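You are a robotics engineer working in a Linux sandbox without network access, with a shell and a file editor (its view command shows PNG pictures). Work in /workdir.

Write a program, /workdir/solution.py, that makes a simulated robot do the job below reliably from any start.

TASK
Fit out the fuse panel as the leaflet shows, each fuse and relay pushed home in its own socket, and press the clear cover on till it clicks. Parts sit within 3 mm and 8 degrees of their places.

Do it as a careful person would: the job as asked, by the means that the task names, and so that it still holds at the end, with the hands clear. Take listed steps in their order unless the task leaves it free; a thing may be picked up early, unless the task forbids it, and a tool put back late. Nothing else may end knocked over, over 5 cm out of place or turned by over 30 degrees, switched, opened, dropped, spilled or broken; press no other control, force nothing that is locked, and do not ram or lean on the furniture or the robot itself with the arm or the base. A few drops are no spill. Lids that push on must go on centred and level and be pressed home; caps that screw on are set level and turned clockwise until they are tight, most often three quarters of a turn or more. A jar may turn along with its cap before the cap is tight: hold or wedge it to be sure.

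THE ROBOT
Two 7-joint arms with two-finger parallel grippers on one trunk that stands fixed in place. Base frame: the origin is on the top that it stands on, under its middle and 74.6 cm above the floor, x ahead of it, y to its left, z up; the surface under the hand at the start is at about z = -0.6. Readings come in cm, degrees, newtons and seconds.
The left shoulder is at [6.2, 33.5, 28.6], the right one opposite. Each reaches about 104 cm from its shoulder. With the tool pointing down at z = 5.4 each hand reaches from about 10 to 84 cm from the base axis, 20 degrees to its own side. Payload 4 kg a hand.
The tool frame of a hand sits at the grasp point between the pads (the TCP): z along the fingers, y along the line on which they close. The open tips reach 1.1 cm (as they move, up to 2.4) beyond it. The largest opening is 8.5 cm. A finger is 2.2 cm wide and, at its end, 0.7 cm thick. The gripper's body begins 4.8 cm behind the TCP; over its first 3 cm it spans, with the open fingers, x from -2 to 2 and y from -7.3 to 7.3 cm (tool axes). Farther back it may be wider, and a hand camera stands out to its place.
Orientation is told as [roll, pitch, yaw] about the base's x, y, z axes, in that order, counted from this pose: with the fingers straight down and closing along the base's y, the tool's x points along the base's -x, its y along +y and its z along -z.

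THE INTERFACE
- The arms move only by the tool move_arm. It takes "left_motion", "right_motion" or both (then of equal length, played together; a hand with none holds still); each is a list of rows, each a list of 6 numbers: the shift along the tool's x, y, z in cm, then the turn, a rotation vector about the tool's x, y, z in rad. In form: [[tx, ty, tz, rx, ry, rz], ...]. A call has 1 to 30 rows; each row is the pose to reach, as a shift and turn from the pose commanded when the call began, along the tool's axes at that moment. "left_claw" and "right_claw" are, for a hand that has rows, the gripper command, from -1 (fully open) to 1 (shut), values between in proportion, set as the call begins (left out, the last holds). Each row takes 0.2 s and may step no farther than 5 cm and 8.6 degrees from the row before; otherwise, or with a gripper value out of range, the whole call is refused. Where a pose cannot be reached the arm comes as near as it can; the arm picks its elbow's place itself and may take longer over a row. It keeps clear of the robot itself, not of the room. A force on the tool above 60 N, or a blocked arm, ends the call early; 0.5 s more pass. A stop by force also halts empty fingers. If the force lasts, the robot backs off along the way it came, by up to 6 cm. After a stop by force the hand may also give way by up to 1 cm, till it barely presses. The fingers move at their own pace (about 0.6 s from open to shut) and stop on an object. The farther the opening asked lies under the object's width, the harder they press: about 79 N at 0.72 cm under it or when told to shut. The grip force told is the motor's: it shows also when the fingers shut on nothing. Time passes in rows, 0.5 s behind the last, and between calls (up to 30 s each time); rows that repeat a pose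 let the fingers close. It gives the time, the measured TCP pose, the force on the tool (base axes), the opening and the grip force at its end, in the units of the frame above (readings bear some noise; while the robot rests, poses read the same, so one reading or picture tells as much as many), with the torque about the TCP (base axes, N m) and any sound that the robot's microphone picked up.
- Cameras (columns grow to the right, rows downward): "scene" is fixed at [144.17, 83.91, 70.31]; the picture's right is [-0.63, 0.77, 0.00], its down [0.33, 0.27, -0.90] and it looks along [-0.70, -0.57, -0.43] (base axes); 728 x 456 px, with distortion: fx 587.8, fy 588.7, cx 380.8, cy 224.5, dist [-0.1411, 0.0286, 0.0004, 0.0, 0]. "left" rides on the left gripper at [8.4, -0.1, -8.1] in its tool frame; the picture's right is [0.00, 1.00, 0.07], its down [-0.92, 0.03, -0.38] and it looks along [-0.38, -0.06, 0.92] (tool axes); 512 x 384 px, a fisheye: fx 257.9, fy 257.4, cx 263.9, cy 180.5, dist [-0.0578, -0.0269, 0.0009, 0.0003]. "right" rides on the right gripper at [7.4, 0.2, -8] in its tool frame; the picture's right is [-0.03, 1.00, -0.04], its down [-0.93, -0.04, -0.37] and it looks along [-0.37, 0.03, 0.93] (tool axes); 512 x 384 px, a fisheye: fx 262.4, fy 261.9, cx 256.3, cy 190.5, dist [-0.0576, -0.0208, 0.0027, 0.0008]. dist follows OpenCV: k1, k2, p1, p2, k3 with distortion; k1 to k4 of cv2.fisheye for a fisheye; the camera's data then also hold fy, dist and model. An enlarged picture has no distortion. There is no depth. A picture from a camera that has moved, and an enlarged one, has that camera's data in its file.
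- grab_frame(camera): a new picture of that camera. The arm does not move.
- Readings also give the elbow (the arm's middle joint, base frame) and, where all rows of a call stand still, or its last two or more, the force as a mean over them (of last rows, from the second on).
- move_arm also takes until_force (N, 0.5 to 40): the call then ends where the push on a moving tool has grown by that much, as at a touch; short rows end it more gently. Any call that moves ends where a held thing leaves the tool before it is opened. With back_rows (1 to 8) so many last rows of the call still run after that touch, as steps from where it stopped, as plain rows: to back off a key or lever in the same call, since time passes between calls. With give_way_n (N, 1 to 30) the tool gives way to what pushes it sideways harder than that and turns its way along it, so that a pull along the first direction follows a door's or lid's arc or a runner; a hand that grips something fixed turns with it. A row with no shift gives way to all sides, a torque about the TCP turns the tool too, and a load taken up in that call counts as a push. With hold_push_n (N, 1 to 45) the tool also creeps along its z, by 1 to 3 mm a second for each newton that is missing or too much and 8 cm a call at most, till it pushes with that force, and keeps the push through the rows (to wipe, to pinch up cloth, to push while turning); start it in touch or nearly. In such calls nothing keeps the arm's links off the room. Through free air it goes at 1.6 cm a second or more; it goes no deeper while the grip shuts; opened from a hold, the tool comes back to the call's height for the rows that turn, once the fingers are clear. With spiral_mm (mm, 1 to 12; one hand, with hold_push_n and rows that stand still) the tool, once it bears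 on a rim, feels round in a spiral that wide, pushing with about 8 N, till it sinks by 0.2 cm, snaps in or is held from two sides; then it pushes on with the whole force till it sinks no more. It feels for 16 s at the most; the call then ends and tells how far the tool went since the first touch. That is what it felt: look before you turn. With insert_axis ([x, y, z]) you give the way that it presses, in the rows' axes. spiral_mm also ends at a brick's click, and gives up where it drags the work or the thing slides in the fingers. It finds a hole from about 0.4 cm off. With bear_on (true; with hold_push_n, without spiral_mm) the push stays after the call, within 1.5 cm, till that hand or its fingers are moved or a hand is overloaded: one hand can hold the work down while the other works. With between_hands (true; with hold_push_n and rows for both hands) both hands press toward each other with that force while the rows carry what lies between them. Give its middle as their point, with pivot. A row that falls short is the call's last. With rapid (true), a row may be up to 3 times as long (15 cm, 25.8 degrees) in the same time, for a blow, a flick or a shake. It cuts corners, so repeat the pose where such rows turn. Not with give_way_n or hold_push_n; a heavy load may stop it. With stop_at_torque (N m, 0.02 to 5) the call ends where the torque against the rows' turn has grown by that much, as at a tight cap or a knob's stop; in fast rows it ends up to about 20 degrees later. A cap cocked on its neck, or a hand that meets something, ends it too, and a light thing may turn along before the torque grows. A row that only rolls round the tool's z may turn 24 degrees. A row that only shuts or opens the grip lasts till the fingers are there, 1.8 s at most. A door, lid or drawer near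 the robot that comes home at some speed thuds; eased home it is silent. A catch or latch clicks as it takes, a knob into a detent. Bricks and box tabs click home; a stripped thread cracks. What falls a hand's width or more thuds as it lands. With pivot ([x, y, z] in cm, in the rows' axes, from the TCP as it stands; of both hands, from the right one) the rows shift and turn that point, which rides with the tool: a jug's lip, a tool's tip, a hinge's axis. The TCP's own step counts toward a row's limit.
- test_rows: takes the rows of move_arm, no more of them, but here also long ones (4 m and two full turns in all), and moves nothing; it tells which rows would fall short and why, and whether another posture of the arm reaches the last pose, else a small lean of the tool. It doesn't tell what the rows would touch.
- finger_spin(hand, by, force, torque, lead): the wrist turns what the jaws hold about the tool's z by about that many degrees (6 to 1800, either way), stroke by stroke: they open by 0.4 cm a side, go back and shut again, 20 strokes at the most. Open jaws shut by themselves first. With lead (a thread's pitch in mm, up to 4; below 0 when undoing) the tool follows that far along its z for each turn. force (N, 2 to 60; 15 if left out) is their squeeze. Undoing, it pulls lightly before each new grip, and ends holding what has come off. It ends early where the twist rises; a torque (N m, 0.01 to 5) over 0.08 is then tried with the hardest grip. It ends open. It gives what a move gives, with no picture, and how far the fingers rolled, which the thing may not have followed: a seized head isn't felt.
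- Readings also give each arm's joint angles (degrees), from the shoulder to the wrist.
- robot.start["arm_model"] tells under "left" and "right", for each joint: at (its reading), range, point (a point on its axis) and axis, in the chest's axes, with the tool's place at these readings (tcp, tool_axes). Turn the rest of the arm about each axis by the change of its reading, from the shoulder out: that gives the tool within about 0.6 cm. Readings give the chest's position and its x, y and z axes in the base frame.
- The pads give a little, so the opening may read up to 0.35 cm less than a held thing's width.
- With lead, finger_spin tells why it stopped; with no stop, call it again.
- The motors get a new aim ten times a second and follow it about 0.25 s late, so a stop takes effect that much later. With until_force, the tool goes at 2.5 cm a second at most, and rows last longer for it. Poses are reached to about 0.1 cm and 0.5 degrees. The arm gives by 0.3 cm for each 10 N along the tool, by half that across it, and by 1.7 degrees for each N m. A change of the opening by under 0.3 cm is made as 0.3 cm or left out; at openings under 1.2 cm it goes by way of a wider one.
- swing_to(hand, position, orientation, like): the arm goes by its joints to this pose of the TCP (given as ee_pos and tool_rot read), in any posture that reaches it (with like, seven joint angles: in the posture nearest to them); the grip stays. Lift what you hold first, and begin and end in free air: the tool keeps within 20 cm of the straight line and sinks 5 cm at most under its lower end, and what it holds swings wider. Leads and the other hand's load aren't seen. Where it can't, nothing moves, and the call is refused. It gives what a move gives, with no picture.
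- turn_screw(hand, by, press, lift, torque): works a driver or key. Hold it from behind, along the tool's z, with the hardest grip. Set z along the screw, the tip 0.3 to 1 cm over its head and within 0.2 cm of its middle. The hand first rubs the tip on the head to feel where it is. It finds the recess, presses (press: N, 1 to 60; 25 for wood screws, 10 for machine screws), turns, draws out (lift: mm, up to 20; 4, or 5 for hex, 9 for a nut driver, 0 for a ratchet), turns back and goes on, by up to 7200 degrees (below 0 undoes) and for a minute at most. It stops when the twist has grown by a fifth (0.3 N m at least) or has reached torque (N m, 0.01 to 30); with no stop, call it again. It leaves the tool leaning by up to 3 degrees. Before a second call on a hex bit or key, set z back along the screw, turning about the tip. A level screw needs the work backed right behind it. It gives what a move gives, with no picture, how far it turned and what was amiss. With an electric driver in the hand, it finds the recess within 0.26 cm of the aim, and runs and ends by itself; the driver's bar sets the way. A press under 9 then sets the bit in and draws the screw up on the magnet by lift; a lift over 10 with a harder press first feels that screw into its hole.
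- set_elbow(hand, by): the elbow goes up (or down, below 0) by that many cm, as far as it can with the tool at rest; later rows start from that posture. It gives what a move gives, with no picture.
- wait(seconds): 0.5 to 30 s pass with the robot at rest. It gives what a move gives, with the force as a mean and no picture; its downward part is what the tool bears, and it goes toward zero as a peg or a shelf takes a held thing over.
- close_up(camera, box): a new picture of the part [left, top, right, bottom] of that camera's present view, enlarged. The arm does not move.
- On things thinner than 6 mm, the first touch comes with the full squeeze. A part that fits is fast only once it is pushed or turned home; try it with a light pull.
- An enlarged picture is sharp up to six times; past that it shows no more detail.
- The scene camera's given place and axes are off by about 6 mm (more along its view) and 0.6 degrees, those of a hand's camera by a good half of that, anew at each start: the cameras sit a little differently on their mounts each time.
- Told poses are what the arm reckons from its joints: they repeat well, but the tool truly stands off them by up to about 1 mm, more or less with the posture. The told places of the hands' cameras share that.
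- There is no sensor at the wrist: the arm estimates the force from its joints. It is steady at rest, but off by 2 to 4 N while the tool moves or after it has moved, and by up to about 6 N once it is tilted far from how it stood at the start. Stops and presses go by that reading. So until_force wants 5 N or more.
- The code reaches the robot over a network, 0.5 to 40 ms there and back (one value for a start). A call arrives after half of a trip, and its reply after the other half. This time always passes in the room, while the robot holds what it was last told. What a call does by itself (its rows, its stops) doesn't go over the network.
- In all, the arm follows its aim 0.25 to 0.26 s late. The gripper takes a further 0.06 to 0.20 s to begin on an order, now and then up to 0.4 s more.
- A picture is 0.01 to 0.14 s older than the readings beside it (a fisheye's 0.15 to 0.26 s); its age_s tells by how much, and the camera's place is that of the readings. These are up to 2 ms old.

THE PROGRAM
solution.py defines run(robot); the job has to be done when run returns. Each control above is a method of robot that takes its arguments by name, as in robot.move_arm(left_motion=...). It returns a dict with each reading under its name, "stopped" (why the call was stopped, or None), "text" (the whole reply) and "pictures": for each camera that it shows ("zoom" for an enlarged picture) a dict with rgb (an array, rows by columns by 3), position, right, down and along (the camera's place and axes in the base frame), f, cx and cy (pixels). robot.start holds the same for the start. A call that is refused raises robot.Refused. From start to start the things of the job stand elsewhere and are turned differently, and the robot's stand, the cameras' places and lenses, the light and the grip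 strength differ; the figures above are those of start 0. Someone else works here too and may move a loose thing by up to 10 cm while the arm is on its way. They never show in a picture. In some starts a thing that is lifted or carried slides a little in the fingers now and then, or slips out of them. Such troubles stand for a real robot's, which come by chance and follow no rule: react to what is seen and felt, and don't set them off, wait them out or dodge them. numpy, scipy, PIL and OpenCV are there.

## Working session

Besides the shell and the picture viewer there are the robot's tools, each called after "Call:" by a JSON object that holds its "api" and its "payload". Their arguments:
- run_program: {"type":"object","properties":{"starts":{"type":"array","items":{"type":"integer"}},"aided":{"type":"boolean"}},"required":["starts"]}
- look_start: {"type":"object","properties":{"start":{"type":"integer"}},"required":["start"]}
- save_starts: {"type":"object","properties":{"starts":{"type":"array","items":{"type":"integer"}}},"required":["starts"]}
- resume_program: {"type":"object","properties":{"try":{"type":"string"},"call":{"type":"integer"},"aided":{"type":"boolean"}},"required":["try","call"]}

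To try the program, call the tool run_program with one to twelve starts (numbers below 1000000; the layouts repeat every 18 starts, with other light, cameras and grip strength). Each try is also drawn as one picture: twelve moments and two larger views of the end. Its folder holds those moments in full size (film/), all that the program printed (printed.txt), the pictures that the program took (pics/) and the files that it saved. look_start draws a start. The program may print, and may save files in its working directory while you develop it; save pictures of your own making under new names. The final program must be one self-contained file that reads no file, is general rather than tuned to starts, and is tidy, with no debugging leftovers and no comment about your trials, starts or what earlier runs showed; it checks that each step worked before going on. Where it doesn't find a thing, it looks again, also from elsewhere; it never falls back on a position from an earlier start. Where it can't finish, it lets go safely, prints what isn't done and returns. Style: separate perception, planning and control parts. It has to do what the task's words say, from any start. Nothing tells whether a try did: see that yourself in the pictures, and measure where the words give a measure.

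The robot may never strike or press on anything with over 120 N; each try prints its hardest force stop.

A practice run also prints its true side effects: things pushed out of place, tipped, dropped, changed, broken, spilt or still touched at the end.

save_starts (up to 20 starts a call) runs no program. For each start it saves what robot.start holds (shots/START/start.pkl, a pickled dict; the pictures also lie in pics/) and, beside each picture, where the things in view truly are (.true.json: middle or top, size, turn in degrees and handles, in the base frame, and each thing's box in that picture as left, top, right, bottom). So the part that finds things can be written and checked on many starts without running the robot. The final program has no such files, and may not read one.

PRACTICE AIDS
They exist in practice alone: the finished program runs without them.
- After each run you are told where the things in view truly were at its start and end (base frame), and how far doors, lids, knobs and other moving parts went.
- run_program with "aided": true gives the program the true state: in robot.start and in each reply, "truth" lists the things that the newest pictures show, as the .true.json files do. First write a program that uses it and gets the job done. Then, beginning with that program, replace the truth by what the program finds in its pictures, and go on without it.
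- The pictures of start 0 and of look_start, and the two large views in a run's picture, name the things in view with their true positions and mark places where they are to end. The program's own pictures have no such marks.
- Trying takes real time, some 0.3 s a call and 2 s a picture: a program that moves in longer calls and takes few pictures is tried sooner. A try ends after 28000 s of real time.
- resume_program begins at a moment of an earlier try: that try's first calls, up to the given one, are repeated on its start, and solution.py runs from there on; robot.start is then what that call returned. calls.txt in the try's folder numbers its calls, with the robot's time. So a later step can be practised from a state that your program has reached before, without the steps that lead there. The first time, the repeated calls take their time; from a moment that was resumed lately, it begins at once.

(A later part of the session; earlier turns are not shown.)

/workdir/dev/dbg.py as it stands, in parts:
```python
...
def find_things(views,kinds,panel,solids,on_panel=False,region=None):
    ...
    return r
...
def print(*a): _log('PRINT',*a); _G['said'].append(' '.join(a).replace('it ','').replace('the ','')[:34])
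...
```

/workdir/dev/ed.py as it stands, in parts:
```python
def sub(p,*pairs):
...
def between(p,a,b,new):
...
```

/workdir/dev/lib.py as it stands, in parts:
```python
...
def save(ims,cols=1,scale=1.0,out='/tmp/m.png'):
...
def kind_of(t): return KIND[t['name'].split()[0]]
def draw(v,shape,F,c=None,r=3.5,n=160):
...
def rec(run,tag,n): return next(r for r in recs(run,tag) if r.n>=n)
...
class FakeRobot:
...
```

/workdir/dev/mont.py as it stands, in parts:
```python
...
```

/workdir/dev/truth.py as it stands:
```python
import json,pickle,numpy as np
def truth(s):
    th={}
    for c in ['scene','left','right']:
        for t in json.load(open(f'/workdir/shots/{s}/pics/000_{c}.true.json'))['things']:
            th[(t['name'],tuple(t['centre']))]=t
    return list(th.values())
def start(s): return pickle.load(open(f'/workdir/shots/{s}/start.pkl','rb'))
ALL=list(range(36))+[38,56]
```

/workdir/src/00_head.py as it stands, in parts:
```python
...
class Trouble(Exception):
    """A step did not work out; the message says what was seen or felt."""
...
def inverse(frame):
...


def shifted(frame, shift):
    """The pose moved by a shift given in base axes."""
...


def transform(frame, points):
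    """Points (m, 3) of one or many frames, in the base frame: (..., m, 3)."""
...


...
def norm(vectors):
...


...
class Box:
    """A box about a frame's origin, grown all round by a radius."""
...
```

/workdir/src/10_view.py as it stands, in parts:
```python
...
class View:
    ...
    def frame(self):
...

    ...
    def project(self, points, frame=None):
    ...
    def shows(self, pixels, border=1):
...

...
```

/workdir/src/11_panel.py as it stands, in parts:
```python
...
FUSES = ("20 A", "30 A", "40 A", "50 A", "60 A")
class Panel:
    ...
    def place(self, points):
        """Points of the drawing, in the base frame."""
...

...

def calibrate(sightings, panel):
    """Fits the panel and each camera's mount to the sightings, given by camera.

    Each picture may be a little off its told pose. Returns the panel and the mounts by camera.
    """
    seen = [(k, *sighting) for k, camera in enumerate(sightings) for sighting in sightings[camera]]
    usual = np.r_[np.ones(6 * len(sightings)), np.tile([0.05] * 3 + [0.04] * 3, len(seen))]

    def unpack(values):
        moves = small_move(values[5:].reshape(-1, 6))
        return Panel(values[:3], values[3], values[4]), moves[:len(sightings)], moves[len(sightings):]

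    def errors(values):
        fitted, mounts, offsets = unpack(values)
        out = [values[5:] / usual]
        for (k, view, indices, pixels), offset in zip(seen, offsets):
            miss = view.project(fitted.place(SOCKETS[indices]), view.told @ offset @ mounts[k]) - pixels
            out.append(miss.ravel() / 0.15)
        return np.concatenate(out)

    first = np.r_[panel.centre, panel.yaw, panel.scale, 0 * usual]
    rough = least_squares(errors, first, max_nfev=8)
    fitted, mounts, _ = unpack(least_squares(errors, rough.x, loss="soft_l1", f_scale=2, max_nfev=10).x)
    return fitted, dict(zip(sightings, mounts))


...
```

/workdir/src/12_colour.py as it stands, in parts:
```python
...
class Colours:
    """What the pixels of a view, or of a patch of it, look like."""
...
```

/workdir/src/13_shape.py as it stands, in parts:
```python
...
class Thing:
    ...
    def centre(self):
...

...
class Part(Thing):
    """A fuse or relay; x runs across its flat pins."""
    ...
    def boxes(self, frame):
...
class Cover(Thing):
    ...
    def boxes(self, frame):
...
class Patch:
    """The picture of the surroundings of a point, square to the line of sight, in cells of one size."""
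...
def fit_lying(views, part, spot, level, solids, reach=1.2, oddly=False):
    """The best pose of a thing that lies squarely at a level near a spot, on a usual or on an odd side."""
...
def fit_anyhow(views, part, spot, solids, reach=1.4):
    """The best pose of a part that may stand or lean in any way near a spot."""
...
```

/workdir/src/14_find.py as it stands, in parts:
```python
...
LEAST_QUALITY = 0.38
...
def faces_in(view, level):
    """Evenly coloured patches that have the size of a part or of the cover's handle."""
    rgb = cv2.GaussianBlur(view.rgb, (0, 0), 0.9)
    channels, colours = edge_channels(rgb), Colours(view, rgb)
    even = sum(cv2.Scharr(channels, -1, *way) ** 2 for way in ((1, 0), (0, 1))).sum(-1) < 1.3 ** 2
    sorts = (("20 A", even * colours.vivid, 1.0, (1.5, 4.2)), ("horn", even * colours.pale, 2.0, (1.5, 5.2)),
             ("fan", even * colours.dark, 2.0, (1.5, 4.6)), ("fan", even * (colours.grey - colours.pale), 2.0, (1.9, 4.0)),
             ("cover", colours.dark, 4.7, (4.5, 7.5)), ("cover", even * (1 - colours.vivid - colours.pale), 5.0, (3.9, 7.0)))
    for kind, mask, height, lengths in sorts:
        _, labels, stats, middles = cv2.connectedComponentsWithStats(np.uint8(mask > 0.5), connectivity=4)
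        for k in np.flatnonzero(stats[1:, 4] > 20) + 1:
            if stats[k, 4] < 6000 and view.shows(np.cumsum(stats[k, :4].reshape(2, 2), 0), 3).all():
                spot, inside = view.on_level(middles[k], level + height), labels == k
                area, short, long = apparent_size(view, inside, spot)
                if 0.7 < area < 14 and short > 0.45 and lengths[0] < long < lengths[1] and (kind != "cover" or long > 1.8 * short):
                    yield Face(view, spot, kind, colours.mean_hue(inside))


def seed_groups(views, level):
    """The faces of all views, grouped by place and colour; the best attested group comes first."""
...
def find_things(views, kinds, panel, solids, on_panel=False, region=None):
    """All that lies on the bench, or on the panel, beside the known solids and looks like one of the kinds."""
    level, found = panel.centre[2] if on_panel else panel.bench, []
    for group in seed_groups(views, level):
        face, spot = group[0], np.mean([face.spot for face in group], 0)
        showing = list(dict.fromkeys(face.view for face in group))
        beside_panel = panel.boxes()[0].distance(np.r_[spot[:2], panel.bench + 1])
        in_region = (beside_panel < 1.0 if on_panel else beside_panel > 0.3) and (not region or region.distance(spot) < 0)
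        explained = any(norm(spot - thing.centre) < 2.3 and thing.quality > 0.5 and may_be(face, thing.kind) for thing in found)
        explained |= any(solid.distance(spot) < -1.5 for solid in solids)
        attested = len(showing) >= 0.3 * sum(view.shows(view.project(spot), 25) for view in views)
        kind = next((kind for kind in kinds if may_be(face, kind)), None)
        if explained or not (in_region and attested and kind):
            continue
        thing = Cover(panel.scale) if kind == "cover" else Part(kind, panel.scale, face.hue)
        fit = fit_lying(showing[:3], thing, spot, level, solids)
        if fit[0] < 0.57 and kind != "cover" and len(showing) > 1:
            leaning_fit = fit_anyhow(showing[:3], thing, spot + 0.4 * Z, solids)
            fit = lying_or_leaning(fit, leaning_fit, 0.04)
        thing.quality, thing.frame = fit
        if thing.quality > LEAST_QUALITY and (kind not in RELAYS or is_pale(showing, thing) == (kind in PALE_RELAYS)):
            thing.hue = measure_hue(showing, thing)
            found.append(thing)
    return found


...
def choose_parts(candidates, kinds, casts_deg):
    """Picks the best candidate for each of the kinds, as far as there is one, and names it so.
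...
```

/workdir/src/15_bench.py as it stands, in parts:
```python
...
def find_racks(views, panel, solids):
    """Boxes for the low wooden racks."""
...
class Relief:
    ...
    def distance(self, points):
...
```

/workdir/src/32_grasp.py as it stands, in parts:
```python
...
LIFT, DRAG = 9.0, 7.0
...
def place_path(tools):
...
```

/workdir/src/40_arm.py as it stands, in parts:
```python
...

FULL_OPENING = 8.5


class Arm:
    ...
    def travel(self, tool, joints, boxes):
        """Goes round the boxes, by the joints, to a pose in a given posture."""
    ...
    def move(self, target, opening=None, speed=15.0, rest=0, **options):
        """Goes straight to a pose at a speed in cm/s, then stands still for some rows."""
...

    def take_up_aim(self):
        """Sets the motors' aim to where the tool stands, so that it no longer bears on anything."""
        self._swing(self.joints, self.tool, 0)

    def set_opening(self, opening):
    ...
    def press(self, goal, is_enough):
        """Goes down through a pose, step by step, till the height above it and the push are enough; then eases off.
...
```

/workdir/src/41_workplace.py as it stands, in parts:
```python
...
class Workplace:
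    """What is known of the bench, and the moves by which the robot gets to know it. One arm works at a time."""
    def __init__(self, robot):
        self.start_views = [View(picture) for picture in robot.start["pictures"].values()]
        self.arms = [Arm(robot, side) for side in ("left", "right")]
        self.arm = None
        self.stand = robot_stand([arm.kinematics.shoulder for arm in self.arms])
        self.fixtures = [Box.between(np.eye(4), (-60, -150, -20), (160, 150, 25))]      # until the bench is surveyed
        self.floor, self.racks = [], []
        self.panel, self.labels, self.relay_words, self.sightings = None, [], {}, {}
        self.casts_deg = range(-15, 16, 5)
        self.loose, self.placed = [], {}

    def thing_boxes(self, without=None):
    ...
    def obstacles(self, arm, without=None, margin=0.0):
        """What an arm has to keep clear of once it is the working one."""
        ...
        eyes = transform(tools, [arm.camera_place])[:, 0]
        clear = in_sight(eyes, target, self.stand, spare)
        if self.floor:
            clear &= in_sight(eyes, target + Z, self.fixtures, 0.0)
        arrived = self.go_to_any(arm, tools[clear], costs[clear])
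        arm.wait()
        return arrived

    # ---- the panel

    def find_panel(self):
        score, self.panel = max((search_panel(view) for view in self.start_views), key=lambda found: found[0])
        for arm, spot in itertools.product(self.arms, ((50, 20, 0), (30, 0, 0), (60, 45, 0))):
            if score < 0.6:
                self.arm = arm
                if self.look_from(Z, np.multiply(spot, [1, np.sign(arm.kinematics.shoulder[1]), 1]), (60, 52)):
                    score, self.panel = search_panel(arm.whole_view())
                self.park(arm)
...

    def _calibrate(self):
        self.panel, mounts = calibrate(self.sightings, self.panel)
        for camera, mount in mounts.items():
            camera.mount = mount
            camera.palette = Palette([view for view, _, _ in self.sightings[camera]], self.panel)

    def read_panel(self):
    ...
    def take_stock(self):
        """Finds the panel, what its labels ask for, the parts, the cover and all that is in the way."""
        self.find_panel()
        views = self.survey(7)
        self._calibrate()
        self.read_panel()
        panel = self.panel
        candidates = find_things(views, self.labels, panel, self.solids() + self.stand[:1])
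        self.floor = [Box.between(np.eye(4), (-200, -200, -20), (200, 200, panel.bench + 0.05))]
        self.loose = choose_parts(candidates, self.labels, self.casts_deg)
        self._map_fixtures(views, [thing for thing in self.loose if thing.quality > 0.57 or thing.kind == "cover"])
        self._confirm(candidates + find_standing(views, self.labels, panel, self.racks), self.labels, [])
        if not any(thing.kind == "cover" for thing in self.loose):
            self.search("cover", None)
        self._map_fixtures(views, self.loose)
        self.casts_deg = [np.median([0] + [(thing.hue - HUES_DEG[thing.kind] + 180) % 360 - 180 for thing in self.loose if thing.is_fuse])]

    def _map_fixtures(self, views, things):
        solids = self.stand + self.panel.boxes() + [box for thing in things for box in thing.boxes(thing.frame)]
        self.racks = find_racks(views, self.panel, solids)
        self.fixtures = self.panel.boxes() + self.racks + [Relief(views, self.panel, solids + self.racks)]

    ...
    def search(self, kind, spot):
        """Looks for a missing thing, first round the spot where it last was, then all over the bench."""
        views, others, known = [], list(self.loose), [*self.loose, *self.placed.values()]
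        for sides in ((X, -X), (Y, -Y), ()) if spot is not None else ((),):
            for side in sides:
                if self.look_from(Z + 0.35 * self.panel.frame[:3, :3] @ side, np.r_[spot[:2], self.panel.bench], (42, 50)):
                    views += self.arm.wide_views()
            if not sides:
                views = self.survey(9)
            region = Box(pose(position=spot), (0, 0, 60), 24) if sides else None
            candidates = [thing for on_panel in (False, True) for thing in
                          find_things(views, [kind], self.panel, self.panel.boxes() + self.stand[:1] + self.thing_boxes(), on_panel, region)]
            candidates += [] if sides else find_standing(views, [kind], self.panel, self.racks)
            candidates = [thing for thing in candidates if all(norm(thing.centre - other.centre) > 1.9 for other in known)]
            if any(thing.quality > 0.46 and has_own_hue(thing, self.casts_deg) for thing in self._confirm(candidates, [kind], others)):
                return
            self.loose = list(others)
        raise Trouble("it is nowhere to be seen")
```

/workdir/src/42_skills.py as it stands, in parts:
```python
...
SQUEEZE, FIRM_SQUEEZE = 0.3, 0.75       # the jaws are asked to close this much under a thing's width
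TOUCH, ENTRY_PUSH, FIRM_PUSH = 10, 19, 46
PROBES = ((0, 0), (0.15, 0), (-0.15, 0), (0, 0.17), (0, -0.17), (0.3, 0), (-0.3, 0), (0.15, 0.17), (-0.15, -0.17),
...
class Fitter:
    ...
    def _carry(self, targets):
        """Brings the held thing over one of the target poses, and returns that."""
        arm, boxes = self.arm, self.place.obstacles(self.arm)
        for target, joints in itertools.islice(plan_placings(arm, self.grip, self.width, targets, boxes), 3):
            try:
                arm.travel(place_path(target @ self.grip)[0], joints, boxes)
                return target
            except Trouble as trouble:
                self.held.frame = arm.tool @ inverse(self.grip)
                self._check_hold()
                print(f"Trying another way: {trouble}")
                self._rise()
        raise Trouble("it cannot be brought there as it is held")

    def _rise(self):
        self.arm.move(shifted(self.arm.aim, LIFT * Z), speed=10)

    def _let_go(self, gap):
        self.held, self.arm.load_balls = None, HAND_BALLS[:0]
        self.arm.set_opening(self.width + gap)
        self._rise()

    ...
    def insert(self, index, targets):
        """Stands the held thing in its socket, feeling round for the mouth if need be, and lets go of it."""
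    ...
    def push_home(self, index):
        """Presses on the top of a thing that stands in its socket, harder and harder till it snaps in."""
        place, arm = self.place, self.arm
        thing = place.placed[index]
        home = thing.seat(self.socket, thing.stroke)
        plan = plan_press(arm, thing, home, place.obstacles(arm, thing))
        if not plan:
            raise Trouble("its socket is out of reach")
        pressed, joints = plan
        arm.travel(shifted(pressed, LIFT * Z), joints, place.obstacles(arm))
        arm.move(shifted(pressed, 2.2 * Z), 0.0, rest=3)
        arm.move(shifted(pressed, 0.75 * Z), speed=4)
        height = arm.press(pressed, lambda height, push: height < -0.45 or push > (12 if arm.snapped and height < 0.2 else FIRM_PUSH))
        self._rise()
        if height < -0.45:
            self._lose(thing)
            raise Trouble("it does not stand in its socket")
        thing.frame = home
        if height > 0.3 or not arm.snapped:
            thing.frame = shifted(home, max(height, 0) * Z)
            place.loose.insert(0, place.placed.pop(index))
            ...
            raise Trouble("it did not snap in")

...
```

```bash
cd /workdir && cat > dev/t73.py <<'E'
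exec(open('/workdir/dev/lib.py').read())
r=rec('028_start106','survey',0); p=r.panel; c=np.array([51.1,-12.6,2.0])
print([t for t in r.truth if abs(t['centre'][2]-1.5)<.1], transform(inverse(p.frame),[c])/p.scale)
for level in (p.bench,p.centre[2]):
  for g in seed_groups(r.views,level):
    spot=np.mean([f.spot for f in g],0)
    if norm((spot-c)[:2])<4:
        sh=list(dict.fromkeys(f.view for f in g))
        print(round(level,1),g[0].kind,round(float(g[0].hue)),spot,len(sh),sum(v.shows(v.project(spot),25) for v in r.views),p.boxes()[0].distance(np.r_[spot[:2],p.bench+1]))
        if g[0].kind in FUSES:
            t=Part('30 A',p.scale,g[0].hue); print('   ',fit_lying(sh[:3],t,spot,level,p.boxes())[0]); q,F=fit_anyhow(sh[:3],t,spot+.4*Z,p.boxes()); print('   ',q,F[:3,3],F[:3,2])
ims=[]
for v in r.views:
    if v.shows(v.project(c),10):
        P=Patch(v,c,60,4/60); C=Colours(v,P.rgb); ims+=[P.rgb,C.vivid*255]; print(C.strength[58:63,60].round(2),norm(v.camera.palette.bench),C.hue[60,60])
save(ims,8)
E
python dev/t73.py
```

```text
[{'name': 'thirty amp blade fuse', 'centre': [51.1, -12.6, 1.5], 'size': [0.8, 2.7, 3.2], 'yaw': 84.0, 'tilt': 32, 'foot_top_z': [-0.6, 3.6]}] [[ 3.406  8.19  -0.923]]
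-0.3 fan 126 [52.664 -9.525  1.701] 5 5 -1.0
[0.76 0.79 0.71 0.55 0.43] 0.18632397 -152.075
[0.78 0.78 0.68 0.54 0.44] 0.18632397 -150.29926
[0.58 0.37 0.25 0.18 0.18] 0.18632397 -156.47719
[0.73 0.8  0.75 0.67 0.61] 0.18632397 -151.38147
```

View /tmp/m.png

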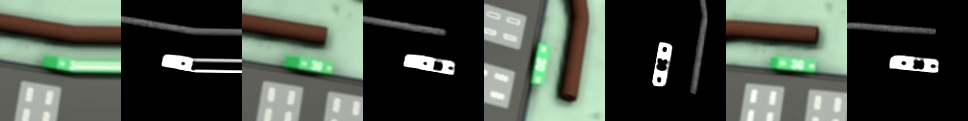

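Call:
{"api": "save_starts", "payload": {"starts": [200,201,202,203,204,205,206,207,208,209,210,211,212,213,214,215,216,217,218,219]}}

```text
shots/200: start.pkl, pics/000_scene.true.json, pics/000_right.true.json, pics/000_left.true.json
shots/201: start.pkl, pics/000_scene.true.json, pics/000_right.true.json, pics/000_left.true.json
shots/202: start.pkl, pics/000_scene.true.json, pics/000_right.true.json, pics/000_left.true.json
shots/203: start.pkl, pics/000_scene.true.json, pics/000_right.true.json, pics/000_left.true.json
shots/204: start.pkl, pics/000_scene.true.json, pics/000_right.true.json, pics/000_left.true.json
shots/205: start.pkl, pics/000_scene.true.json, pics/000_right.true.json, pics/000_left.true.json
shots/206: start.pkl, pics/000_scene.true.json, pics/000_right.true.json, pics/000_left.true.json
shots/207: start.pkl, pics/000_scene.true.json, pics/000_right.true.json, pics/000_left.true.json
shots/208: start.pkl, pics/000_scene.true.json, pics/000_right.true.json, pics/000_left.true.json
shots/209: start.pkl, pics/000_scene.true.json, pics/000_right.true.json, pics/000_left.true.json
shots/210: start.pkl, pics/000_scene.true.json, pics/000_right.true.json, pics/000_left.true.json
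shots/211: start.pkl, pics/000_scene.true.json, pics/000_right.true.json, pics/000_left.true.json
shots/212: start.pkl, pics/000_scene.true.json, pics/000_right.true.json, pics/000_left.true.json
shots/213: start.pkl, pics/000_scene.true.json, pics/000_right.true.json, pics/000_left.true.json
shots/214: start.pkl, pics/000_scene.true.json, pics/000_right.true.json, pics/000_left.true.json
shots/215: start.pkl, pics/000_scene.true.json, pics/000_right.true.json, pics/000_left.true.json
shots/216: start.pkl, pics/000_scene.true.json, pics/000_right.true.json, pics/000_left.true.json
shots/217: start.pkl, pics/000_scene.true.json, pics/000_right.true.json, pics/000_left.true.json
shots/218: start.pkl, pics/000_scene.true.json, pics/000_right.true.json, pics/000_left.true.json
shots/219: start.pkl, pics/000_scene.true.json, pics/000_right.true.json, pics/000_left.true.json
```

Call:
{"api": "save_starts", "payload": {"starts": [220,221,222,223,224,225,226,227,228,229,230,231,232,233,234,235,236,237,238,239]}}

```text
shots/220: start.pkl, pics/000_scene.true.json, pics/000_right.true.json, pics/000_left.true.json
shots/221: start.pkl, pics/000_scene.true.json, pics/000_right.true.json, pics/000_left.true.json
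shots/222: start.pkl, pics/000_scene.true.json, pics/000_right.true.json, pics/000_left.true.json
shots/223: start.pkl, pics/000_scene.true.json, pics/000_right.true.json, pics/000_left.true.json
shots/224: start.pkl, pics/000_scene.true.json, pics/000_right.true.json, pics/000_left.true.json
shots/225: start.pkl, pics/000_scene.true.json, pics/000_right.true.json, pics/000_left.true.json
shots/226: start.pkl, pics/000_scene.true.json, pics/000_right.true.json, pics/000_left.true.json
shots/227: start.pkl, pics/000_scene.true.json, pics/000_right.true.json, pics/000_left.true.json
shots/228: start.pkl, pics/000_scene.true.json, pics/000_right.true.json, pics/000_left.true.json
shots/229: start.pkl, pics/000_scene.true.json, pics/000_right.true.json, pics/000_left.true.json
shots/230: start.pkl, pics/000_scene.true.json, pics/000_right.true.json, pics/000_left.true.json
shots/231: start.pkl, pics/000_scene.true.json, pics/000_right.true.json, pics/000_left.true.json
shots/232: start.pkl, pics/000_scene.true.json, pics/000_right.true.json, pics/000_left.true.json
shots/233: start.pkl, pics/000_scene.true.json, pics/000_right.true.json, pics/000_left.true.json
shots/234: start.pkl, pics/000_scene.true.json, pics/000_right.true.json, pics/000_left.true.json
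shots/235: start.pkl, pics/000_scene.true.json, pics/000_right.true.json, pics/000_left.true.json
shots/236: start.pkl, pics/000_scene.true.json, pics/000_right.true.json, pics/000_left.true.json
shots/237: start.pkl, pics/000_scene.true.json, pics/000_right.true.json, pics/000_left.true.json
shots/238: start.pkl, pics/000_scene.true.json, pics/000_right.true.json, pics/000_left.true.json
shots/239: start.pkl, pics/000_scene.true.json, pics/000_right.true.json, pics/000_left.true.json
```

Call:
{"api": "save_starts", "payload": {"starts": [240,241,242,243,244,245,246,247,248,249,250,251,252,253,254,255,256,257,258,259]}}

```text
shots/240: start.pkl, pics/000_scene.true.json, pics/000_right.true.json, pics/000_left.true.json
shots/241: start.pkl, pics/000_scene.true.json, pics/000_right.true.json, pics/000_left.true.json
shots/242: start.pkl, pics/000_scene.true.json, pics/000_right.true.json, pics/000_left.true.json
shots/243: start.pkl, pics/000_scene.true.json, pics/000_right.true.json, pics/000_left.true.json
shots/244: start.pkl, pics/000_scene.true.json, pics/000_right.true.json, pics/000_left.true.json
shots/245: start.pkl, pics/000_scene.true.json, pics/000_right.true.json, pics/000_left.true.json
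shots/246: start.pkl, pics/000_scene.true.json, pics/000_right.true.json, pics/000_left.true.json
shots/247: start.pkl, pics/000_scene.true.json, pics/000_right.true.json, pics/000_left.true.json
shots/248: start.pkl, pics/000_scene.true.json, pics/000_right.true.json, pics/000_left.true.json
shots/249: start.pkl, pics/000_scene.true.json, pics/000_right.true.json, pics/000_left.true.json
shots/250: start.pkl, pics/000_scene.true.json, pics/000_right.true.json, pics/000_left.true.json
shots/251: start.pkl, pics/000_scene.true.json, pics/000_right.true.json, pics/000_left.true.json
shots/252: start.pkl, pics/000_scene.true.json, pics/000_right.true.json, pics/000_left.true.json
shots/253: start.pkl, pics/000_scene.true.json, pics/000_right.true.json, pics/000_left.true.json
shots/254: start.pkl, pics/000_scene.true.json, pics/000_right.true.json, pics/000_left.true.json
shots/255: start.pkl, pics/000_scene.true.json, pics/000_right.true.json, pics/000_left.true.json
shots/256: start.pkl, pics/000_scene.true.json, pics/000_right.true.json, pics/000_left.true.json
shots/257: start.pkl, pics/000_scene.true.json, pics/000_right.true.json, pics/000_left.true.json
shots/258: start.pkl, pics/000_scene.true.json, pics/000_right.true.json, pics/000_left.true.json
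shots/259: start.pkl, pics/000_scene.true.json, pics/000_right.true.json, pics/000_left.true.json
```

Call:
{"api": "save_starts", "payload": {"starts": [260,261,262,263,264,265,266,267,268,269,270,271,272,273,274,275,276,277,278,279]}}

```text
shots/260: start.pkl, pics/000_scene.true.json, pics/000_right.true.json, pics/000_left.true.json
shots/261: start.pkl, pics/000_scene.true.json, pics/000_right.true.json, pics/000_left.true.json
shots/262: start.pkl, pics/000_scene.true.json, pics/000_right.true.json, pics/000_left.true.json
shots/263: start.pkl, pics/000_scene.true.json, pics/000_right.true.json, pics/000_left.true.json
shots/264: start.pkl, pics/000_scene.true.json, pics/000_right.true.json, pics/000_left.true.json
shots/265: start.pkl, pics/000_scene.true.json, pics/000_right.true.json, pics/000_left.true.json
shots/266: start.pkl, pics/000_scene.true.json, pics/000_right.true.json, pics/000_left.true.json
shots/267: start.pkl, pics/000_scene.true.json, pics/000_right.true.json, pics/000_left.true.json
shots/268: start.pkl, pics/000_scene.true.json, pics/000_right.true.json, pics/000_left.true.json
shots/269: start.pkl, pics/000_scene.true.json, pics/000_right.true.json, pics/000_left.true.json
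shots/270: start.pkl, pics/000_scene.true.json, pics/000_right.true.json, pics/000_left.true.json
shots/271: start.pkl, pics/000_scene.true.json, pics/000_right.true.json, pics/000_left.true.json
shots/272: start.pkl, pics/000_scene.true.json, pics/000_right.true.json, pics/000_left.true.json
shots/273: start.pkl, pics/000_scene.true.json, pics/000_right.true.json, pics/000_left.true.json
shots/274: start.pkl, pics/000_scene.true.json, pics/000_right.true.json, pics/000_left.true.json
shots/275: start.pkl, pics/000_scene.true.json, pics/000_right.true.json, pics/000_left.true.json
shots/276: start.pkl, pics/000_scene.true.json, pics/000_right.true.json, pics/000_left.true.json
shots/277: start.pkl, pics/000_scene.true.json, pics/000_right.true.json, pics/000_left.true.json
shots/278: start.pkl, pics/000_scene.true.json, pics/000_right.true.json, pics/000_left.true.json
shots/279: start.pkl, pics/000_scene.true.json, pics/000_right.true.json, pics/000_left.true.json
```

Call:
{"api": "save_starts", "payload": {"starts": [280,281,282,283,284,285,286,287,288,289,290,291,292,293,294,295,296,297,298,299]}}

```text
shots/280: start.pkl, pics/000_scene.true.json, pics/000_right.true.json, pics/000_left.true.json
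shots/281: start.pkl, pics/000_scene.true.json, pics/000_right.true.json, pics/000_left.true.json
shots/282: start.pkl, pics/000_scene.true.json, pics/000_right.true.json, pics/000_left.true.json
shots/283: start.pkl, pics/000_scene.true.json, pics/000_right.true.json, pics/000_left.true.json
shots/284: start.pkl, pics/000_scene.true.json, pics/000_right.true.json, pics/000_left.true.json
shots/285: start.pkl, pics/000_scene.true.json, pics/000_right.true.json, pics/000_left.true.json
shots/286: start.pkl, pics/000_scene.true.json, pics/000_right.true.json, pics/000_left.true.json
shots/287: start.pkl, pics/000_scene.true.json, pics/000_right.true.json, pics/000_left.true.json
shots/288: start.pkl, pics/000_scene.true.json, pics/000_right.true.json, pics/000_left.true.json
shots/289: start.pkl, pics/000_scene.true.json, pics/000_right.true.json, pics/000_left.true.json
shots/290: start.pkl, pics/000_scene.true.json, pics/000_right.true.json, pics/000_left.true.json
shots/291: start.pkl, pics/000_scene.true.json, pics/000_right.true.json, pics/000_left.true.json
shots/292: start.pkl, pics/000_scene.true.json, pics/000_right.true.json, pics/000_left.true.json
shots/293: start.pkl, pics/000_scene.true.json, pics/000_right.true.json, pics/000_left.true.json
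shots/294: start.pkl, pics/000_scene.true.json, pics/000_right.true.json, pics/000_left.true.json
shots/295: start.pkl, pics/000_scene.true.json, pics/000_right.true.json, pics/000_left.true.json
shots/296: start.pkl, pics/000_scene.true.json, pics/000_right.true.json, pics/000_left.true.json
shots/297: start.pkl, pics/000_scene.true.json, pics/000_right.true.json, pics/000_left.true.json
shots/298: start.pkl, pics/000_scene.true.json, pics/000_right.true.json, pics/000_left.true.json
shots/299: start.pkl, pics/000_scene.true.json, pics/000_right.true.json, pics/000_left.true.json
```

```bash
cd /workdir && cat > dev/t74.py <<'E'
exec(open('/workdir/dev/lib.py').read())
O=collections.defaultdict(lambda:collections.defaultdict(list))
for s in list(range(36))+list(range(200,300)):
    T=truth(s); b=np.median([t['centre'][2] for t in T if 'fuse' in t['name']])
    for t in T:
        h=t['centre'][2]-b-(0.72 if 'relay' in t['name'] else 0)
        if abs(h)>0.28 or abs(t['tilt']-90)>4:
            O[(s%18,kind_of(t),round(t['centre'][0]/6))][(round(t['tilt']/6)*6,round(h*2.5)/2.5)].append(s)
for k in sorted(O): print(k[:2],'; '.join(f'{a[0]}°{a[1]}:{len(v)}x{v[0]}' for a,v in O[k].items()))
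E
python dev/t74.py
```

```text
Traceback (most recent call last):
  File "/workdir/dev/t74.py", line 8, in <module>
    O[(s%18,kind_of(t),round(t['centre'][0]/6))][(round(t['tilt']/6)*6,round(h*2.5)/2.5)].append(s)
            ~~~~~~~^^^
  File "<string>", line 22, in kind_of
KeyError: 'panel'
```

```bash
cd /workdir && sed -i "s/T=truth(s);/T=[t for t in truth(s) if t['name'].split()[0] in KIND];/" dev/t74.py && python dev/t74.py; python - <<'E'
import sys,collections; sys.path.insert(0,'/workdir/dev')
from truth import *
print(collections.Counter(t['name'] for s in range(200,300) for t in truth(s) if 'fuse' not in t['name'] and 'relay' not in t['name']))
E
```

```text
(0, '50 A') 108°0.8:7x0
(0, 'horn') 0°0.4:7x0
(1, '20 A') 90°0.8:7x1
(1, '20 A') 96°0.0:7x1
(2, '50 A') 108°0.8:8x2
(2, 'horn') 66°0.0:1x20; 72°0.0:3x200
(3, '30 A') 114°0.8:1x3; 96°0.0:2x21; 102°0.0:3x201; 180°1.2:1x237
(5, '30 A') 90°0.4:8x5
(5, '60 A') 114°0.8:5x5; 108°0.4:1x203; 108°0.8:2x221
(6, '20 A') 96°0.0:7x6; 102°0.0:1x294
(7, '40 A') 96°0.0:7x7; 102°0.0:1x277
(8, '30 A') 90°0.4:8x8
(8, '40 A') 96°0.0:3x206
(9, '20 A') 48°0.8:8x9
(9, '50 A') 102°0.0:3x9; 96°0.0:5x27
(9, 'horn') 90°0.4:8x9
(10, 'fan') 90°0.8:8x10
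(14, '20 A') 114°0.8:7x14
(15, '20 A') 0°1.6:7x15
(15, '30 A') 102°0.8:7x15
(16, '30 A') 48°0.8:2x16; 36°1.6:1x214
(16, '30 A') 30°1.6:1x232; 48°0.8:3x250
(16, 'fan') 96°0.4:7x16
(17, '30 A') 72°0.4:2x215
(17, '40 A') 78°0.4:7x17
Counter({'panel cover': 1})
```

```bash
cd /workdir && python - <<'E'
import sys,collections; sys.path.insert(0,'/workdir/dev')
from truth import *
print([(s,t,len(truth(s))) for s in range(200,300) for t in truth(s) if 'cover' in t['name']])
print([(s,len(truth(s))) for s in range(200,300) if len(truth(s))!=16])
E
sed -n 186,248p src/32_grasp.py; cat dev/t69.py; cat src/15_bench.py | sed -n 1,88p
```

```text
[(239, {'name': 'panel cover', 'centre': [23.4, 37.1, 2.0], 'size': [19.3, 14.0, 5.3], 'yaw': -106.0, 'tilt': 0, 'foot_top_z': [-0.7, 4.7], 'box': [426, -14, 502, 97]}, 16)]
[]
    """Poses in which a thing just touches the bench at the spots, tilted as it is."""
    axes = thing.frame[:3, :3]
    rest = pose(axes, -(thing.skin() @ axes[2]).min() * Z)
    return np.reshape([all_round(rest, spot) for spot, _ in spots[:8]], (-1, 4, 4))


def touch_poses(leans_deg, yaws_deg):
    """Tool poses in which the shut fingertips touch the origin from above, and their costs."""
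    sides = leaning(leans_deg, 12)
    tilts = rotation(unit(np.cross(Z, sides)) * np.arccos(sides[:, 2:]))
    axes = (tilts[:, None] @ turn(Z, yaws_deg) @ TOOL_DOWN).reshape(-1, 3, 3)
    corners = grid((-1.1, 1.1), (-0.68, 0.68), [fingertip(0)]) @ np.swapaxes(axes, 1, 2)
    lowest = corners[..., 2:] < corners[..., 2:].min(1, keepdims=True) + 1e-3
    costs = 0.8 * np.degrees(np.arccos(np.minimum(-axes[:, 2, 2], 1))) + 6 / lowest.sum(1).ravel()
    return pose(axes, -(corners * lowest).sum(1) / lowest.sum(1)), costs


def plan_press(arm, thing, home, boxes):
    """The tool's pose with the fingertips on a thing that is home, and the posture above that; or None."""
    tools, costs = touch_poses((0, 8, 15, 22), (0, 90, 180, 270))
    paths = place_path(home @ shifted(tools, thing.half[2] * Z))
    presses = best_postures(arm.kinematics, paths, costs + 3 * np.abs(tools[:, 0, 0]), arm.joints, boxes,
                            lambda k: is_clear(paths[k], [0.0], boxes))
    return next(((paths[k, 1], joints[0]) for _, k, joints in presses), None)


def drag_touches(points, bench, tools, ways):
    """Yields places (tools, ways, 3) for the fingertips to shift a thing from, best first, and whether they bear on it.

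    They are low behind it, high behind it, and on its top.
    """
    middle, top = points.mean(0), points[:, 2].max()
    for height in (max(bench + 0.3, middle[2] - 0.2), max(bench + 0.3, top - 0.6)):
        foot = np.r_[middle[:2], height]
        skins = transform(shifted(tools, foot), gripper_skin(0.0)[:, :3])
        fronts = np.where(skins[..., 2:] < top + 0.2, skins @ ways.T, -np.inf).max(1)
        yield foot - (fronts - (points[points[:, 2] > height - 0.3] @ ways.T).min(0) + 0.35)[..., None] * ways, False
    for ahead in (-0.5, 0.4):
        yield np.r_[points[points[:, 2] > top - 0.2, :2].mean(0), top] + ahead * ways, True


def plan_drag(arm, thing, panel, boxes, clutter, shunned):
    """How the shut fingertips can shift a thing over the bench to where there is more room, or None.

    Returns the path, its first posture and whether they bear on the thing.
    """
    points = transform(thing.frame, thing.skin())
    ways = turn(Z, np.arange(0, 360, 30)) @ panel.frame[:3, 0]
    swept = points + np.multiply.outer(np.linspace(1, DRAG, 6), ways)[..., None, :]
    gains = 4 * gaps(clutter, as_balls(thing.centre + DRAG * ways + 10 * Z), 12) + 4 * DRAG * ways @ unit(panel.centre - thing.centre)
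    gains[gaps(clutter, as_balls(swept)).min((0, 2)) < gaps(clutter, as_balls(points), 0.6).min() - 0.3] = -np.inf
    ways, gains = ways[gains > gains.max() - 30], gains[gains > gains.max() - 30]
    tools, costs = touch_poses((0, 12, 24, 35, 46, 57), np.arange(0, 360, 45))
    for (touches, bearing), aside in itertools.product(drag_touches(points, panel.bench, tools, ways), (0, 0.6, -0.6)):
        starts = shifted(tools[:, None], touches + aside * np.cross(Z, ways))
        paths = np.concatenate([place_path(starts), place_path(shifted(starts, DRAG * ways))[:, :, ::-1]], 2).reshape(-1, 4, 4, 4)

        def is_free(k):
            return all(difference(paths[k, 1], tool)[0] > 0.5 for tool in shunned) and is_clear(paths[k], [0.0], boxes)

        for _, k, joints in best_postures(arm.kinematics, paths[:, :3], (0.3 * costs[:, None] - gains).ravel(), arm.joints, boxes, is_free):
            return paths[k], joints[0], bearing
    return None
exec(open('/workdir/dev/lib.py').read())
for run in sorted(os.path.basename(r) for r in _g.glob('runs/'+sys.argv[2]))[int(sys.argv[1])::2]:
    s=rec(run,'survey',0); n=int(run.split('start')[1]); p=s.panel; w=Workplace(FakeRobot(n if n in ALL else n%18)); t0=time.time()
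    C=find_things(s.views,s.kinds,p,p.boxes()+w.stand[:1]); L=choose_parts(C,s.kinds,w.casts_deg); T=truth(n if n in ALL else n%18)
    near=lambda x,t:norm((t['centre']-x.centre)[:2])<1.6
    print(run,len(C),len(L),round(time.time()-t0),'miss',[(kind_of(t),t['tilt']) for t in T if not any(near(x,t) for x in C)],'false',[(x.kind,round(float(x.quality),2)) for x in C if x.kind!='cover' and x.quality>.5 and not any(near(x,t) for t in T)],'pale',[round(float(x.quality),2) for x in L if x.kind in PALE_RELAYS],'cov',[round(float(x.quality),2) for x in C if x.kind=='cover'],flush=True)
# ======================================================================================
# Perception: what else stands on the bench
# ======================================================================================

RACK_HEIGHT = 1.65


def share_of_views(views, masks, points):
    """For each point, the share of the views that show it in which it lies in their mask."""
    values, shown = zip(*(view.sample(np.float32(mask), points) for view, mask in zip(views, masks)))
    return np.sum(np.multiply(values, shown), 0) / np.maximum(np.sum(shown, 0), 1)


def footprints(boxes, points, margin):
    """Which points of a level sheet have one of the boxes near them or up to 4 cm above."""
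    return np.any([gaps(boxes, as_balls(points + lift * Z, margin)) < 0 for lift in (0, 2, 4)], 0)


def find_racks(views, panel, solids):
    """Boxes for the low wooden racks."""
    cell = 0.25
    height = RACK_HEIGHT * panel.scale
    xs, ys = np.arange(-55, 55, cell), np.arange(-35, 35, cell)
    level = pose(panel.frame[:3, :3], [*panel.centre[:2], panel.bench])
    points = sheet(level, xs, ys, height)
    wood = share_of_views(views, [Colours(view, view.rgb).wood for view in views], points) > 0.6
    wood[wood] = ~footprints(solids, points[wood], 0.9)
    wood = ndimage.binary_opening(ndimage.binary_closing(wood, np.ones((4, 4))), np.ones((4, 4)))
    racks = []
    for outline in cv2.findContours(np.uint8(wood), cv2.RETR_EXTERNAL, cv2.CHAIN_APPROX_SIMPLE)[0]:
        middle, size, yaw_deg = cv2.minAreaRect(np.float32(outline * cell + [xs[0], ys[0]]))
        if 30 < np.prod(size) < 400 and cv2.contourArea(outline) * cell ** 2 > 0.7 * np.prod(size):
            racks.append(Box(level @ pose(turn(Z, yaw_deg), [*middle, 0]), [*np.add(size, cell) / 2, height]))
    return racks


class Relief:
    """Stands in for all that has no model: where the bench is not seen, something solid is assumed.

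    It is taken to rise steeply from its rim; a large thing behind the panel is a leaflet that leans back from its foot.
    """
    CELL = 0.6

    def __init__(self, views, panel, solids):
        xs, ys, zs = (np.arange(low, high, self.CELL) for low, high in ((-75, 75), (-60, 60), (0, 34)))
        level = pose(panel.frame[:3, :3], [*panel.centre[:2], panel.bench])
        self.to_cells = inverse(level @ pose(self.CELL * np.eye(3), [xs[0], ys[0], 0]))
        points = sheet(level, xs, ys)
        taken = share_of_views(views, [Colours(view, cv2.GaussianBlur(view.rgb, (0, 0), 1.5)).bench for view in views], points) < 0.15
        taken = ~ndimage.binary_opening(~taken, np.ones((3, 3)))
        taken[taken] = ~footprints(solids, points[taken], 2.0)
        taken = ndimage.binary_opening(taken, np.ones((2, 2)))
        depths = ndimage.distance_transform_edt(taken)
        leaflets = ndimage.binary_opening(taken, np.ones((12, 12))) & (ys[:, None] > 15)
        highest = np.where((ys[:, None] > 15) & (np.abs(xs) > 38), 29.0, 24.0)
        behind = ndimage.maximum_filter1d(leaflets, 51, axis=0, origin=25).cumsum(0)
        behind *= np.diff(behind, axis=0, prepend=0)
        depths = np.maximum(depths, ndimage.maximum_filter1d(behind, 7, axis=1))
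        self.heights = np.where(depths > 0, np.minimum(1.0 + 1.8 * self.CELL * depths, highest), -1)
        self._lower_beside_leaflet(taken, leaflets, len(xs) // 2)
        self.field = np.float32(ndimage.distance_transform_edt(zs > self.heights.T[..., None]) - 0.5) * self.CELL

    def _lower_beside_leaflet(self, taken, leaflets, column):
        """The job's leaflet is no wider than its foot; beside that, it only hides the bench."""
        if leaflets[:, column].any():
            foot = leaflets[:, column - 15:column + 15].any(1).argmax()
            runs = ndimage.label(taken[foot + 1:foot + 4].any(0))[0]
            across = np.flatnonzero(runs == runs[column])
            if runs[column] and len(across) * self.CELL > 38:
                for side in (slice(max(across[0] - 20, 0), across[0]), slice(across[-1] + 1, across[-1] + 21)):
                    self.heights[foot:foot + 36, side] = np.minimum(self.heights[foot:foot + 36, side], 1.0)

    def grown(self, margin):
        """The relief is generous as it is."""
        return self

    def distance(self, points):
        cells = transform(self.to_cells, np.reshape(points, (-1, 3)))
        return ndimage.map_coordinates(self.field, cells.T, order=1, mode="nearest").reshape(np.shape(points)[:-1])


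def robot_stand(shoulders):
    """Boxes for the arms' columns and feet, and for the mast between them."""
    boxes = [Box.rod((0, 0, 0), (0, 0, 6), 6.5), Box.between(np.eye(4), (-13, -3, 8), (6, 3, 11)), Box.rod((0, 0, 10), (-16, 0, 70), 2.5)]
    for shoulder in shoulders:
        foot = shoulder * [1, 1, 0]
        boxes += [Box.rod(foot, shoulder, 5.2), Box(pose(position=foot - Z), [5.5, 5.5, 1.6])]
    return boxes
```

```bash
cd /workdir && cat > dev/e.py <<'E'
from ed import *
sub('src/11_panel.py',
('''def calibrate(sightings, panel):
    """Fits the panel and each camera's mount to the sightings, given by camera.
''','''def calibrate(sightings, felt_heights, panel):
    """Fits the panel and each camera's mount to the sightings, given by camera, and to touches on the panel's top.
'''),
('''        out = [values[5:] / usual]
''','''        out = [values[5:] / usual, np.subtract(felt_heights, fitted.centre[2]) / 0.02]
'''))
sub('src/32_grasp.py',
('''def plan_press(arm, thing, home, boxes):
    """The tool's pose with the fingertips on a thing that is home, and the posture above that; or None."""''',
'''def plan_press(arm, top, boxes):
    """The tool's pose with the fingertips on the origin of a frame, and the posture above that; or None."""'''),
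('place_path(home @ shifted(tools, thing.half[2] * Z))','place_path(top @ tools)'))
sub('src/40_arm.py',
('''    def take_up_aim(self):''','''    def rise(self):
        self.move(shifted(self.aim, LIFT * Z), speed=10)

    def take_up_aim(self):'''),
('FULL_OPENING = 8.5\n','FULL_OPENING = 8.5\nTOUCH = 10\n'))
sub('src/42_skills.py',
('TOUCH, ENTRY_PUSH, FIRM_PUSH = 10, 19, 46','ENTRY_PUSH, FIRM_PUSH = 19, 46'),
('''    def _rise(self):
        self.arm.move(shifted(self.arm.aim, LIFT * Z), speed=10)

''',''),
('''        plan = plan_press(arm, thing, home, place.obstacles(arm, thing))
        if not plan:
            raise Trouble("its socket is out of reach")
        pressed, joints = plan
        arm.travel(shifted(pressed, LIFT * Z), joints, place.obstacles(arm))
        arm.move(shifted(pressed, 2.2 * Z), 0.0, rest=3)
        arm.move(shifted(pressed, 0.75 * Z), speed=4)
        height = arm.press(pressed, lambda height, push: height < -0.45 or push > (12 if arm.snapped and height < 0.2 else FIRM_PUSH))
        self._rise()
''','''        height = place.press_on(shifted(home, thing.half[2] * Z), thing,
                                lambda height, push: height < -0.45 or push > (12 if arm.snapped and height < 0.2 else FIRM_PUSH))
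'''))
s=open('/workdir/src/42_skills.py').read()
s=s.replace('''        self.arm.set_opening(self.width + gap)
        self._rise()''','''        self.arm.set_opening(self.width + gap)
        self.arm.rise()''').replace('self._rise()','arm.rise()')
open('/workdir/src/42_skills.py','w').write(s)
sub('src/41_workplace.py',
('''        self.panel, self.labels, self.relay_words, self.sightings = None, [], {}, {}
''','''        self.panel, self.labels, self.relay_words = None, [], {}
        self.sightings, self.felt_heights = {}, []
'''),
('''        self.loose, self.placed = [], {}
''','''        self.loose, self.placed, self.missed = [], {}, set()
'''),
('calibrate(self.sightings, self.panel)','calibrate(self.sightings, self.felt_heights, self.panel)'),
('''    # ---- the panel
''','''    def press_on(self, top, thing, is_enough):
        """Presses with the shut fingertips where the top of a thing belongs; tells how far above that they end."""
        arm = self.arm
        plan = plan_press(arm, top, self.obstacles(arm, thing))
        if not plan:
            raise Trouble("the place to press on is out of reach")
        pressed, joints = plan
        arm.travel(shifted(pressed, LIFT * Z), joints, self.obstacles(arm))
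        arm.move(shifted(pressed, 2.2 * Z), 0.0, rest=3)
        arm.move(shifted(pressed, 0.75 * Z), speed=4)
        height = arm.press(pressed, is_enough)
        arm.rise()
        return height

    # ---- the panel
'''),
('''    def _calibrate(self):''','''    def _feel_panel(self):
        """The pictures leave the panel's height a little in doubt; a light touch settles it."""
        above = shifted(self.panel.frame, 0.5 * Z)
        try:
            height = self.press_on(above, None, lambda height, push: height < -1.0 or push > 0.8 * TOUCH)
        except Trouble as trouble:
            print(f"Going by the pictures alone: {trouble}")
            return
        self.arm.set_opening(FULL_OPENING)
        if -1.0 <= height <= 0:
            self.felt_heights.append(above[2, 3] + height)
            self._calibrate()

    def _calibrate(self):'''),
('''        self.read_panel()
        panel = self.panel
''','''        self.read_panel()
        self._map_fixtures(views, [])
        self._feel_panel()
        panel = self.panel
'''),
('''        self.floor = [Box.between(np.eye(4), (-200, -200, -20), (200, 200, panel.bench + 0.05))]
''',''),
('''        self.racks = find_racks(views, self.panel, solids)
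''','''        self.floor = [Box.between(np.eye(4), (-200, -200, -20), (200, 200, self.panel.bench + 0.05))]
        self.racks = find_racks(views, self.panel, solids)
'''),
('''        """Looks for a missing thing, first round the spot where it last was, then all over the bench."""
''','''        """Looks for a missing thing, first round the spot where it last was, then all over the bench.

        After one search in vain, a fainter likeness will do.
        """
        least = LEAST_QUALITY if kind in self.missed else 0.46
'''),
('thing.quality > 0.46 and has_own_hue','thing.quality > least and has_own_hue'),
('''        raise Trouble("it is nowhere to be seen")''','''        self.missed.add(kind)
        raise Trouble("it is nowhere to be seen")'''))
sub('src/14_find.py',
('''    """Evenly coloured patches that have the size of a part or of the cover's handle."""''','''    """Patches of one colour that have the size of a part or of the cover's handle."""'''),
('''    sorts = (("20 A", even * colours.vivid, 1.0, (1.5, 4.2)), ("horn", even * colours.pale, 2.0, (1.5, 5.2)),
             ("fan", even * colours.dark, 2.0, (1.5, 4.6)), ("fan", even * (colours.grey - colours.pale), 2.0, (1.9, 4.0)),
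             ("cover", colours.dark, 4.7, (4.5, 7.5)), ("cover", even * (1 - colours.vivid - colours.pale), 5.0, (3.9, 7.0)))
''','''    sorts = (("20 A", even * colours.vivid, 1.0, (1.5, 4.2)), ("20 A", colours.vivid, 2.3, (2.0, 4.2)),
             ("horn", even * colours.pale, 2.0, (1.5, 5.2)),
             ("fan", even * colours.dark, 2.0, (1.5, 4.6)), ("fan", even * (colours.grey - colours.pale), 2.0, (1.9, 4.0)),
             ("cover", colours.dark, 4.7, (4.5, 7.5)), ("cover", even * (1 - colours.vivid - colours.pale), 5.0, (3.9, 7.0)))
    fuse_faces = np.zeros_like(even)
'''),
('''                if 0.7 < area < 14 and short > 0.45 and lengths[0] < long < lengths[1] and (kind != "cover" or long > 1.8 * short):
                    yield Face''','''                fits = 0.7 < area < 14 and short > 0.45 and lengths[0] < long < lengths[1] and (kind != "cover" or long > 1.8 * short)
                if fits and not (kind in FUSES and fuse_faces[inside].any()):
                    fuse_faces |= inside & (kind in FUSES)
                    yield Face'''),
('(beside_panel < 1.0 if on_panel else beside_panel > 0.3) and (not region or region.distance(spot) < 0)',
 'beside_panel < 1.0 if on_panel else beside_panel > (-0.7 if face.kind in FUSES else 0.3)\n        in_region &= not region or region.distance(spot) < 0'))
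E
(cd dev && python e.py) && dev/build.sh rec.py dbg.py && python dev/chk.py && python dev/t73.py | head -8
sed -i 's/T=truth(n if n in ALL else n%18)/T=s.truth if n not in ALL else truth(n)/' dev/t69.py
(python dev/t69.py 0 '02[4568]_*' > /tmp/a0 2>&1 & python dev/t69.py 1 '02[4568]_*' > /tmp/a1 2>&1; wait); cat /tmp/a0 /tmp/a1 | cut -c1-170
```

```text
2438 solution.py
undefined set() unused {'_', '__getattr__', 'zlib'}
[{'name': 'thirty amp blade fuse', 'centre': [51.1, -12.6, 1.5], 'size': [0.8, 2.7, 3.2], 'yaw': 84.0, 'tilt': 32, 'foot_top_z': [-0.6, 3.6]}] [[ 3.406  8.19  -0.923]]
-0.3 fan 126 [52.664 -9.525  1.701] 5 5 -1.0
-0.3 20 A -151 [ 50.743 -12.369   2.001] 2 3 0.9992983515212153
    0.26061305960173986
    0.6677855343119135 [ 50.676 -12.454   1.449] [-0.503  0.218  0.837]
2.9 20 A -151 [ 50.518 -11.628   5.153] 2 3 0.28453704022811355
    0.2654639972775811
    0.5910617004124694 [ 49.912 -11.539   5.236] [-0.314  0.245  0.917]
Still running in the background as job /tmp/bash_jobs.1000/a1b0a51bc051 (pid 12585).
```

```bash
cat /tmp/a0 /tmp/a1 | cut -c1-170 | sed 's/_start/ /; s/pale.*cov/cov/'
```

```text
024 0 23 17 36 miss [] false [] cov [0.64, 0.44, 0.38]
024 20 26 17 53 miss [] false [('20 A', 0.55)] cov [0.6]
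024 29 19 17 15 miss [] false [('fan', 0.5)] cov [0.74]
024 30 24 17 23 miss [] false [] cov [0.73]
024 5 24 17 42 miss [] false [] cov [0.76, 0.38]
025 15 23 17 38 miss [] false [('20 A', 0.54)] cov [0.76]
025 21 21 17 37 miss [] false [] cov [0.67]
025 26 21 17 31 miss [] false [] cov [0.73]
025 30 20 17 27 miss [] false [('fan', 0.52), ('fan', 0.52)] cov [0.73]
025 32 23 17 25 miss [] false [] cov [0.64]
025 34 20 17 38 miss [] false [] cov [0.69]
026 15 21 17 27 miss [] false [] cov [0.78]
026 40 21 17 33 miss [] false [('fan', 0.53)] cov [0.69]
026 53 18 17 27 miss [] false [] cov [0.77]
028 100 22 17 37 miss [] false [] cov [0.56]
024 15 22 17 28 miss [] false [] cov [0.77]
024 24 25 17 38 miss [] false [] cov [0.67]
024 3 22 17 25 miss [] false [('20 A', 0.63)] cov [0.67, 0.41]
024 4 22 17 44 miss [] false [('fan', 0.57), ('fan', 0.64), ('fan', 0.5)] cov [0.72]
024 9 23 17 49 miss [] false [] cov [0.65]
025 19 28 17 51 miss [] false [('fan', 0.55)] cov [0.72]
025 25 22 17 33 miss [] false [] cov [0.65]
025 28 24 17 32 miss [] false [] cov [0.68, 0.42]
025 31 22 17 25 miss [] false [('fan', 0.51)] cov [0.73]
025 33 22 17 28 miss [] false [('20 A', 0.53)] cov [0.71]
025 35 24 17 43 miss [] false [] cov [0.63]
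026 35 23 17 53 miss [] false [] cov [0.56]
026 51 22 17 31 miss [] false [('20 A', 0.5)] cov [0.71]
026 69 23 17 35 miss [] false [] cov [0.72]
028 106 21 17 61 miss [] false [] cov [0.74]
```

```bash
cd /workdir && cat > dev/t75.py <<'E'
exec(open('/workdir/dev/lib.py').read())
ims=[]
for run in ['024_start3','024_start20','025_start15']:
    s=rec(run,'survey',0); n=int(run.split('start')[1]); p=s.panel; w=Workplace(FakeRobot(n))
    C=find_things(s.views,list(FUSES),p,p.boxes()+w.stand[:1]); T=truth(n); L=choose_parts(C,s.kinds,w.casts_deg)
    for x in C:
        if x.quality>.45 and not any(norm((t['centre']-x.centre)[:2])<1.6 for t in T):
            print(run,x.centre,x.quality,x.hue,x.frame[2,:3],x in L)
            ims+=[draw(v,x,x.frame,r=6) for v in s.views if v.shows(v.project(x.centre),10)][:2]
save(ims,6)
E
python dev/t75.py
```

```text
024_start3 [60.9   -9.703  2.457] 0.6343525723210223 -63.90159 [-0.573  0.256  0.779] False
024_start20 [74.968 42.68  -0.025] 0.5458626409682924 -36.742275 [ 0.551 -0.014 -0.834] False
025_start15 [ 63.603 -27.929   0.273] 0.539696014033965 -64.47893 [-0.134  0.313  0.94 ] False
```

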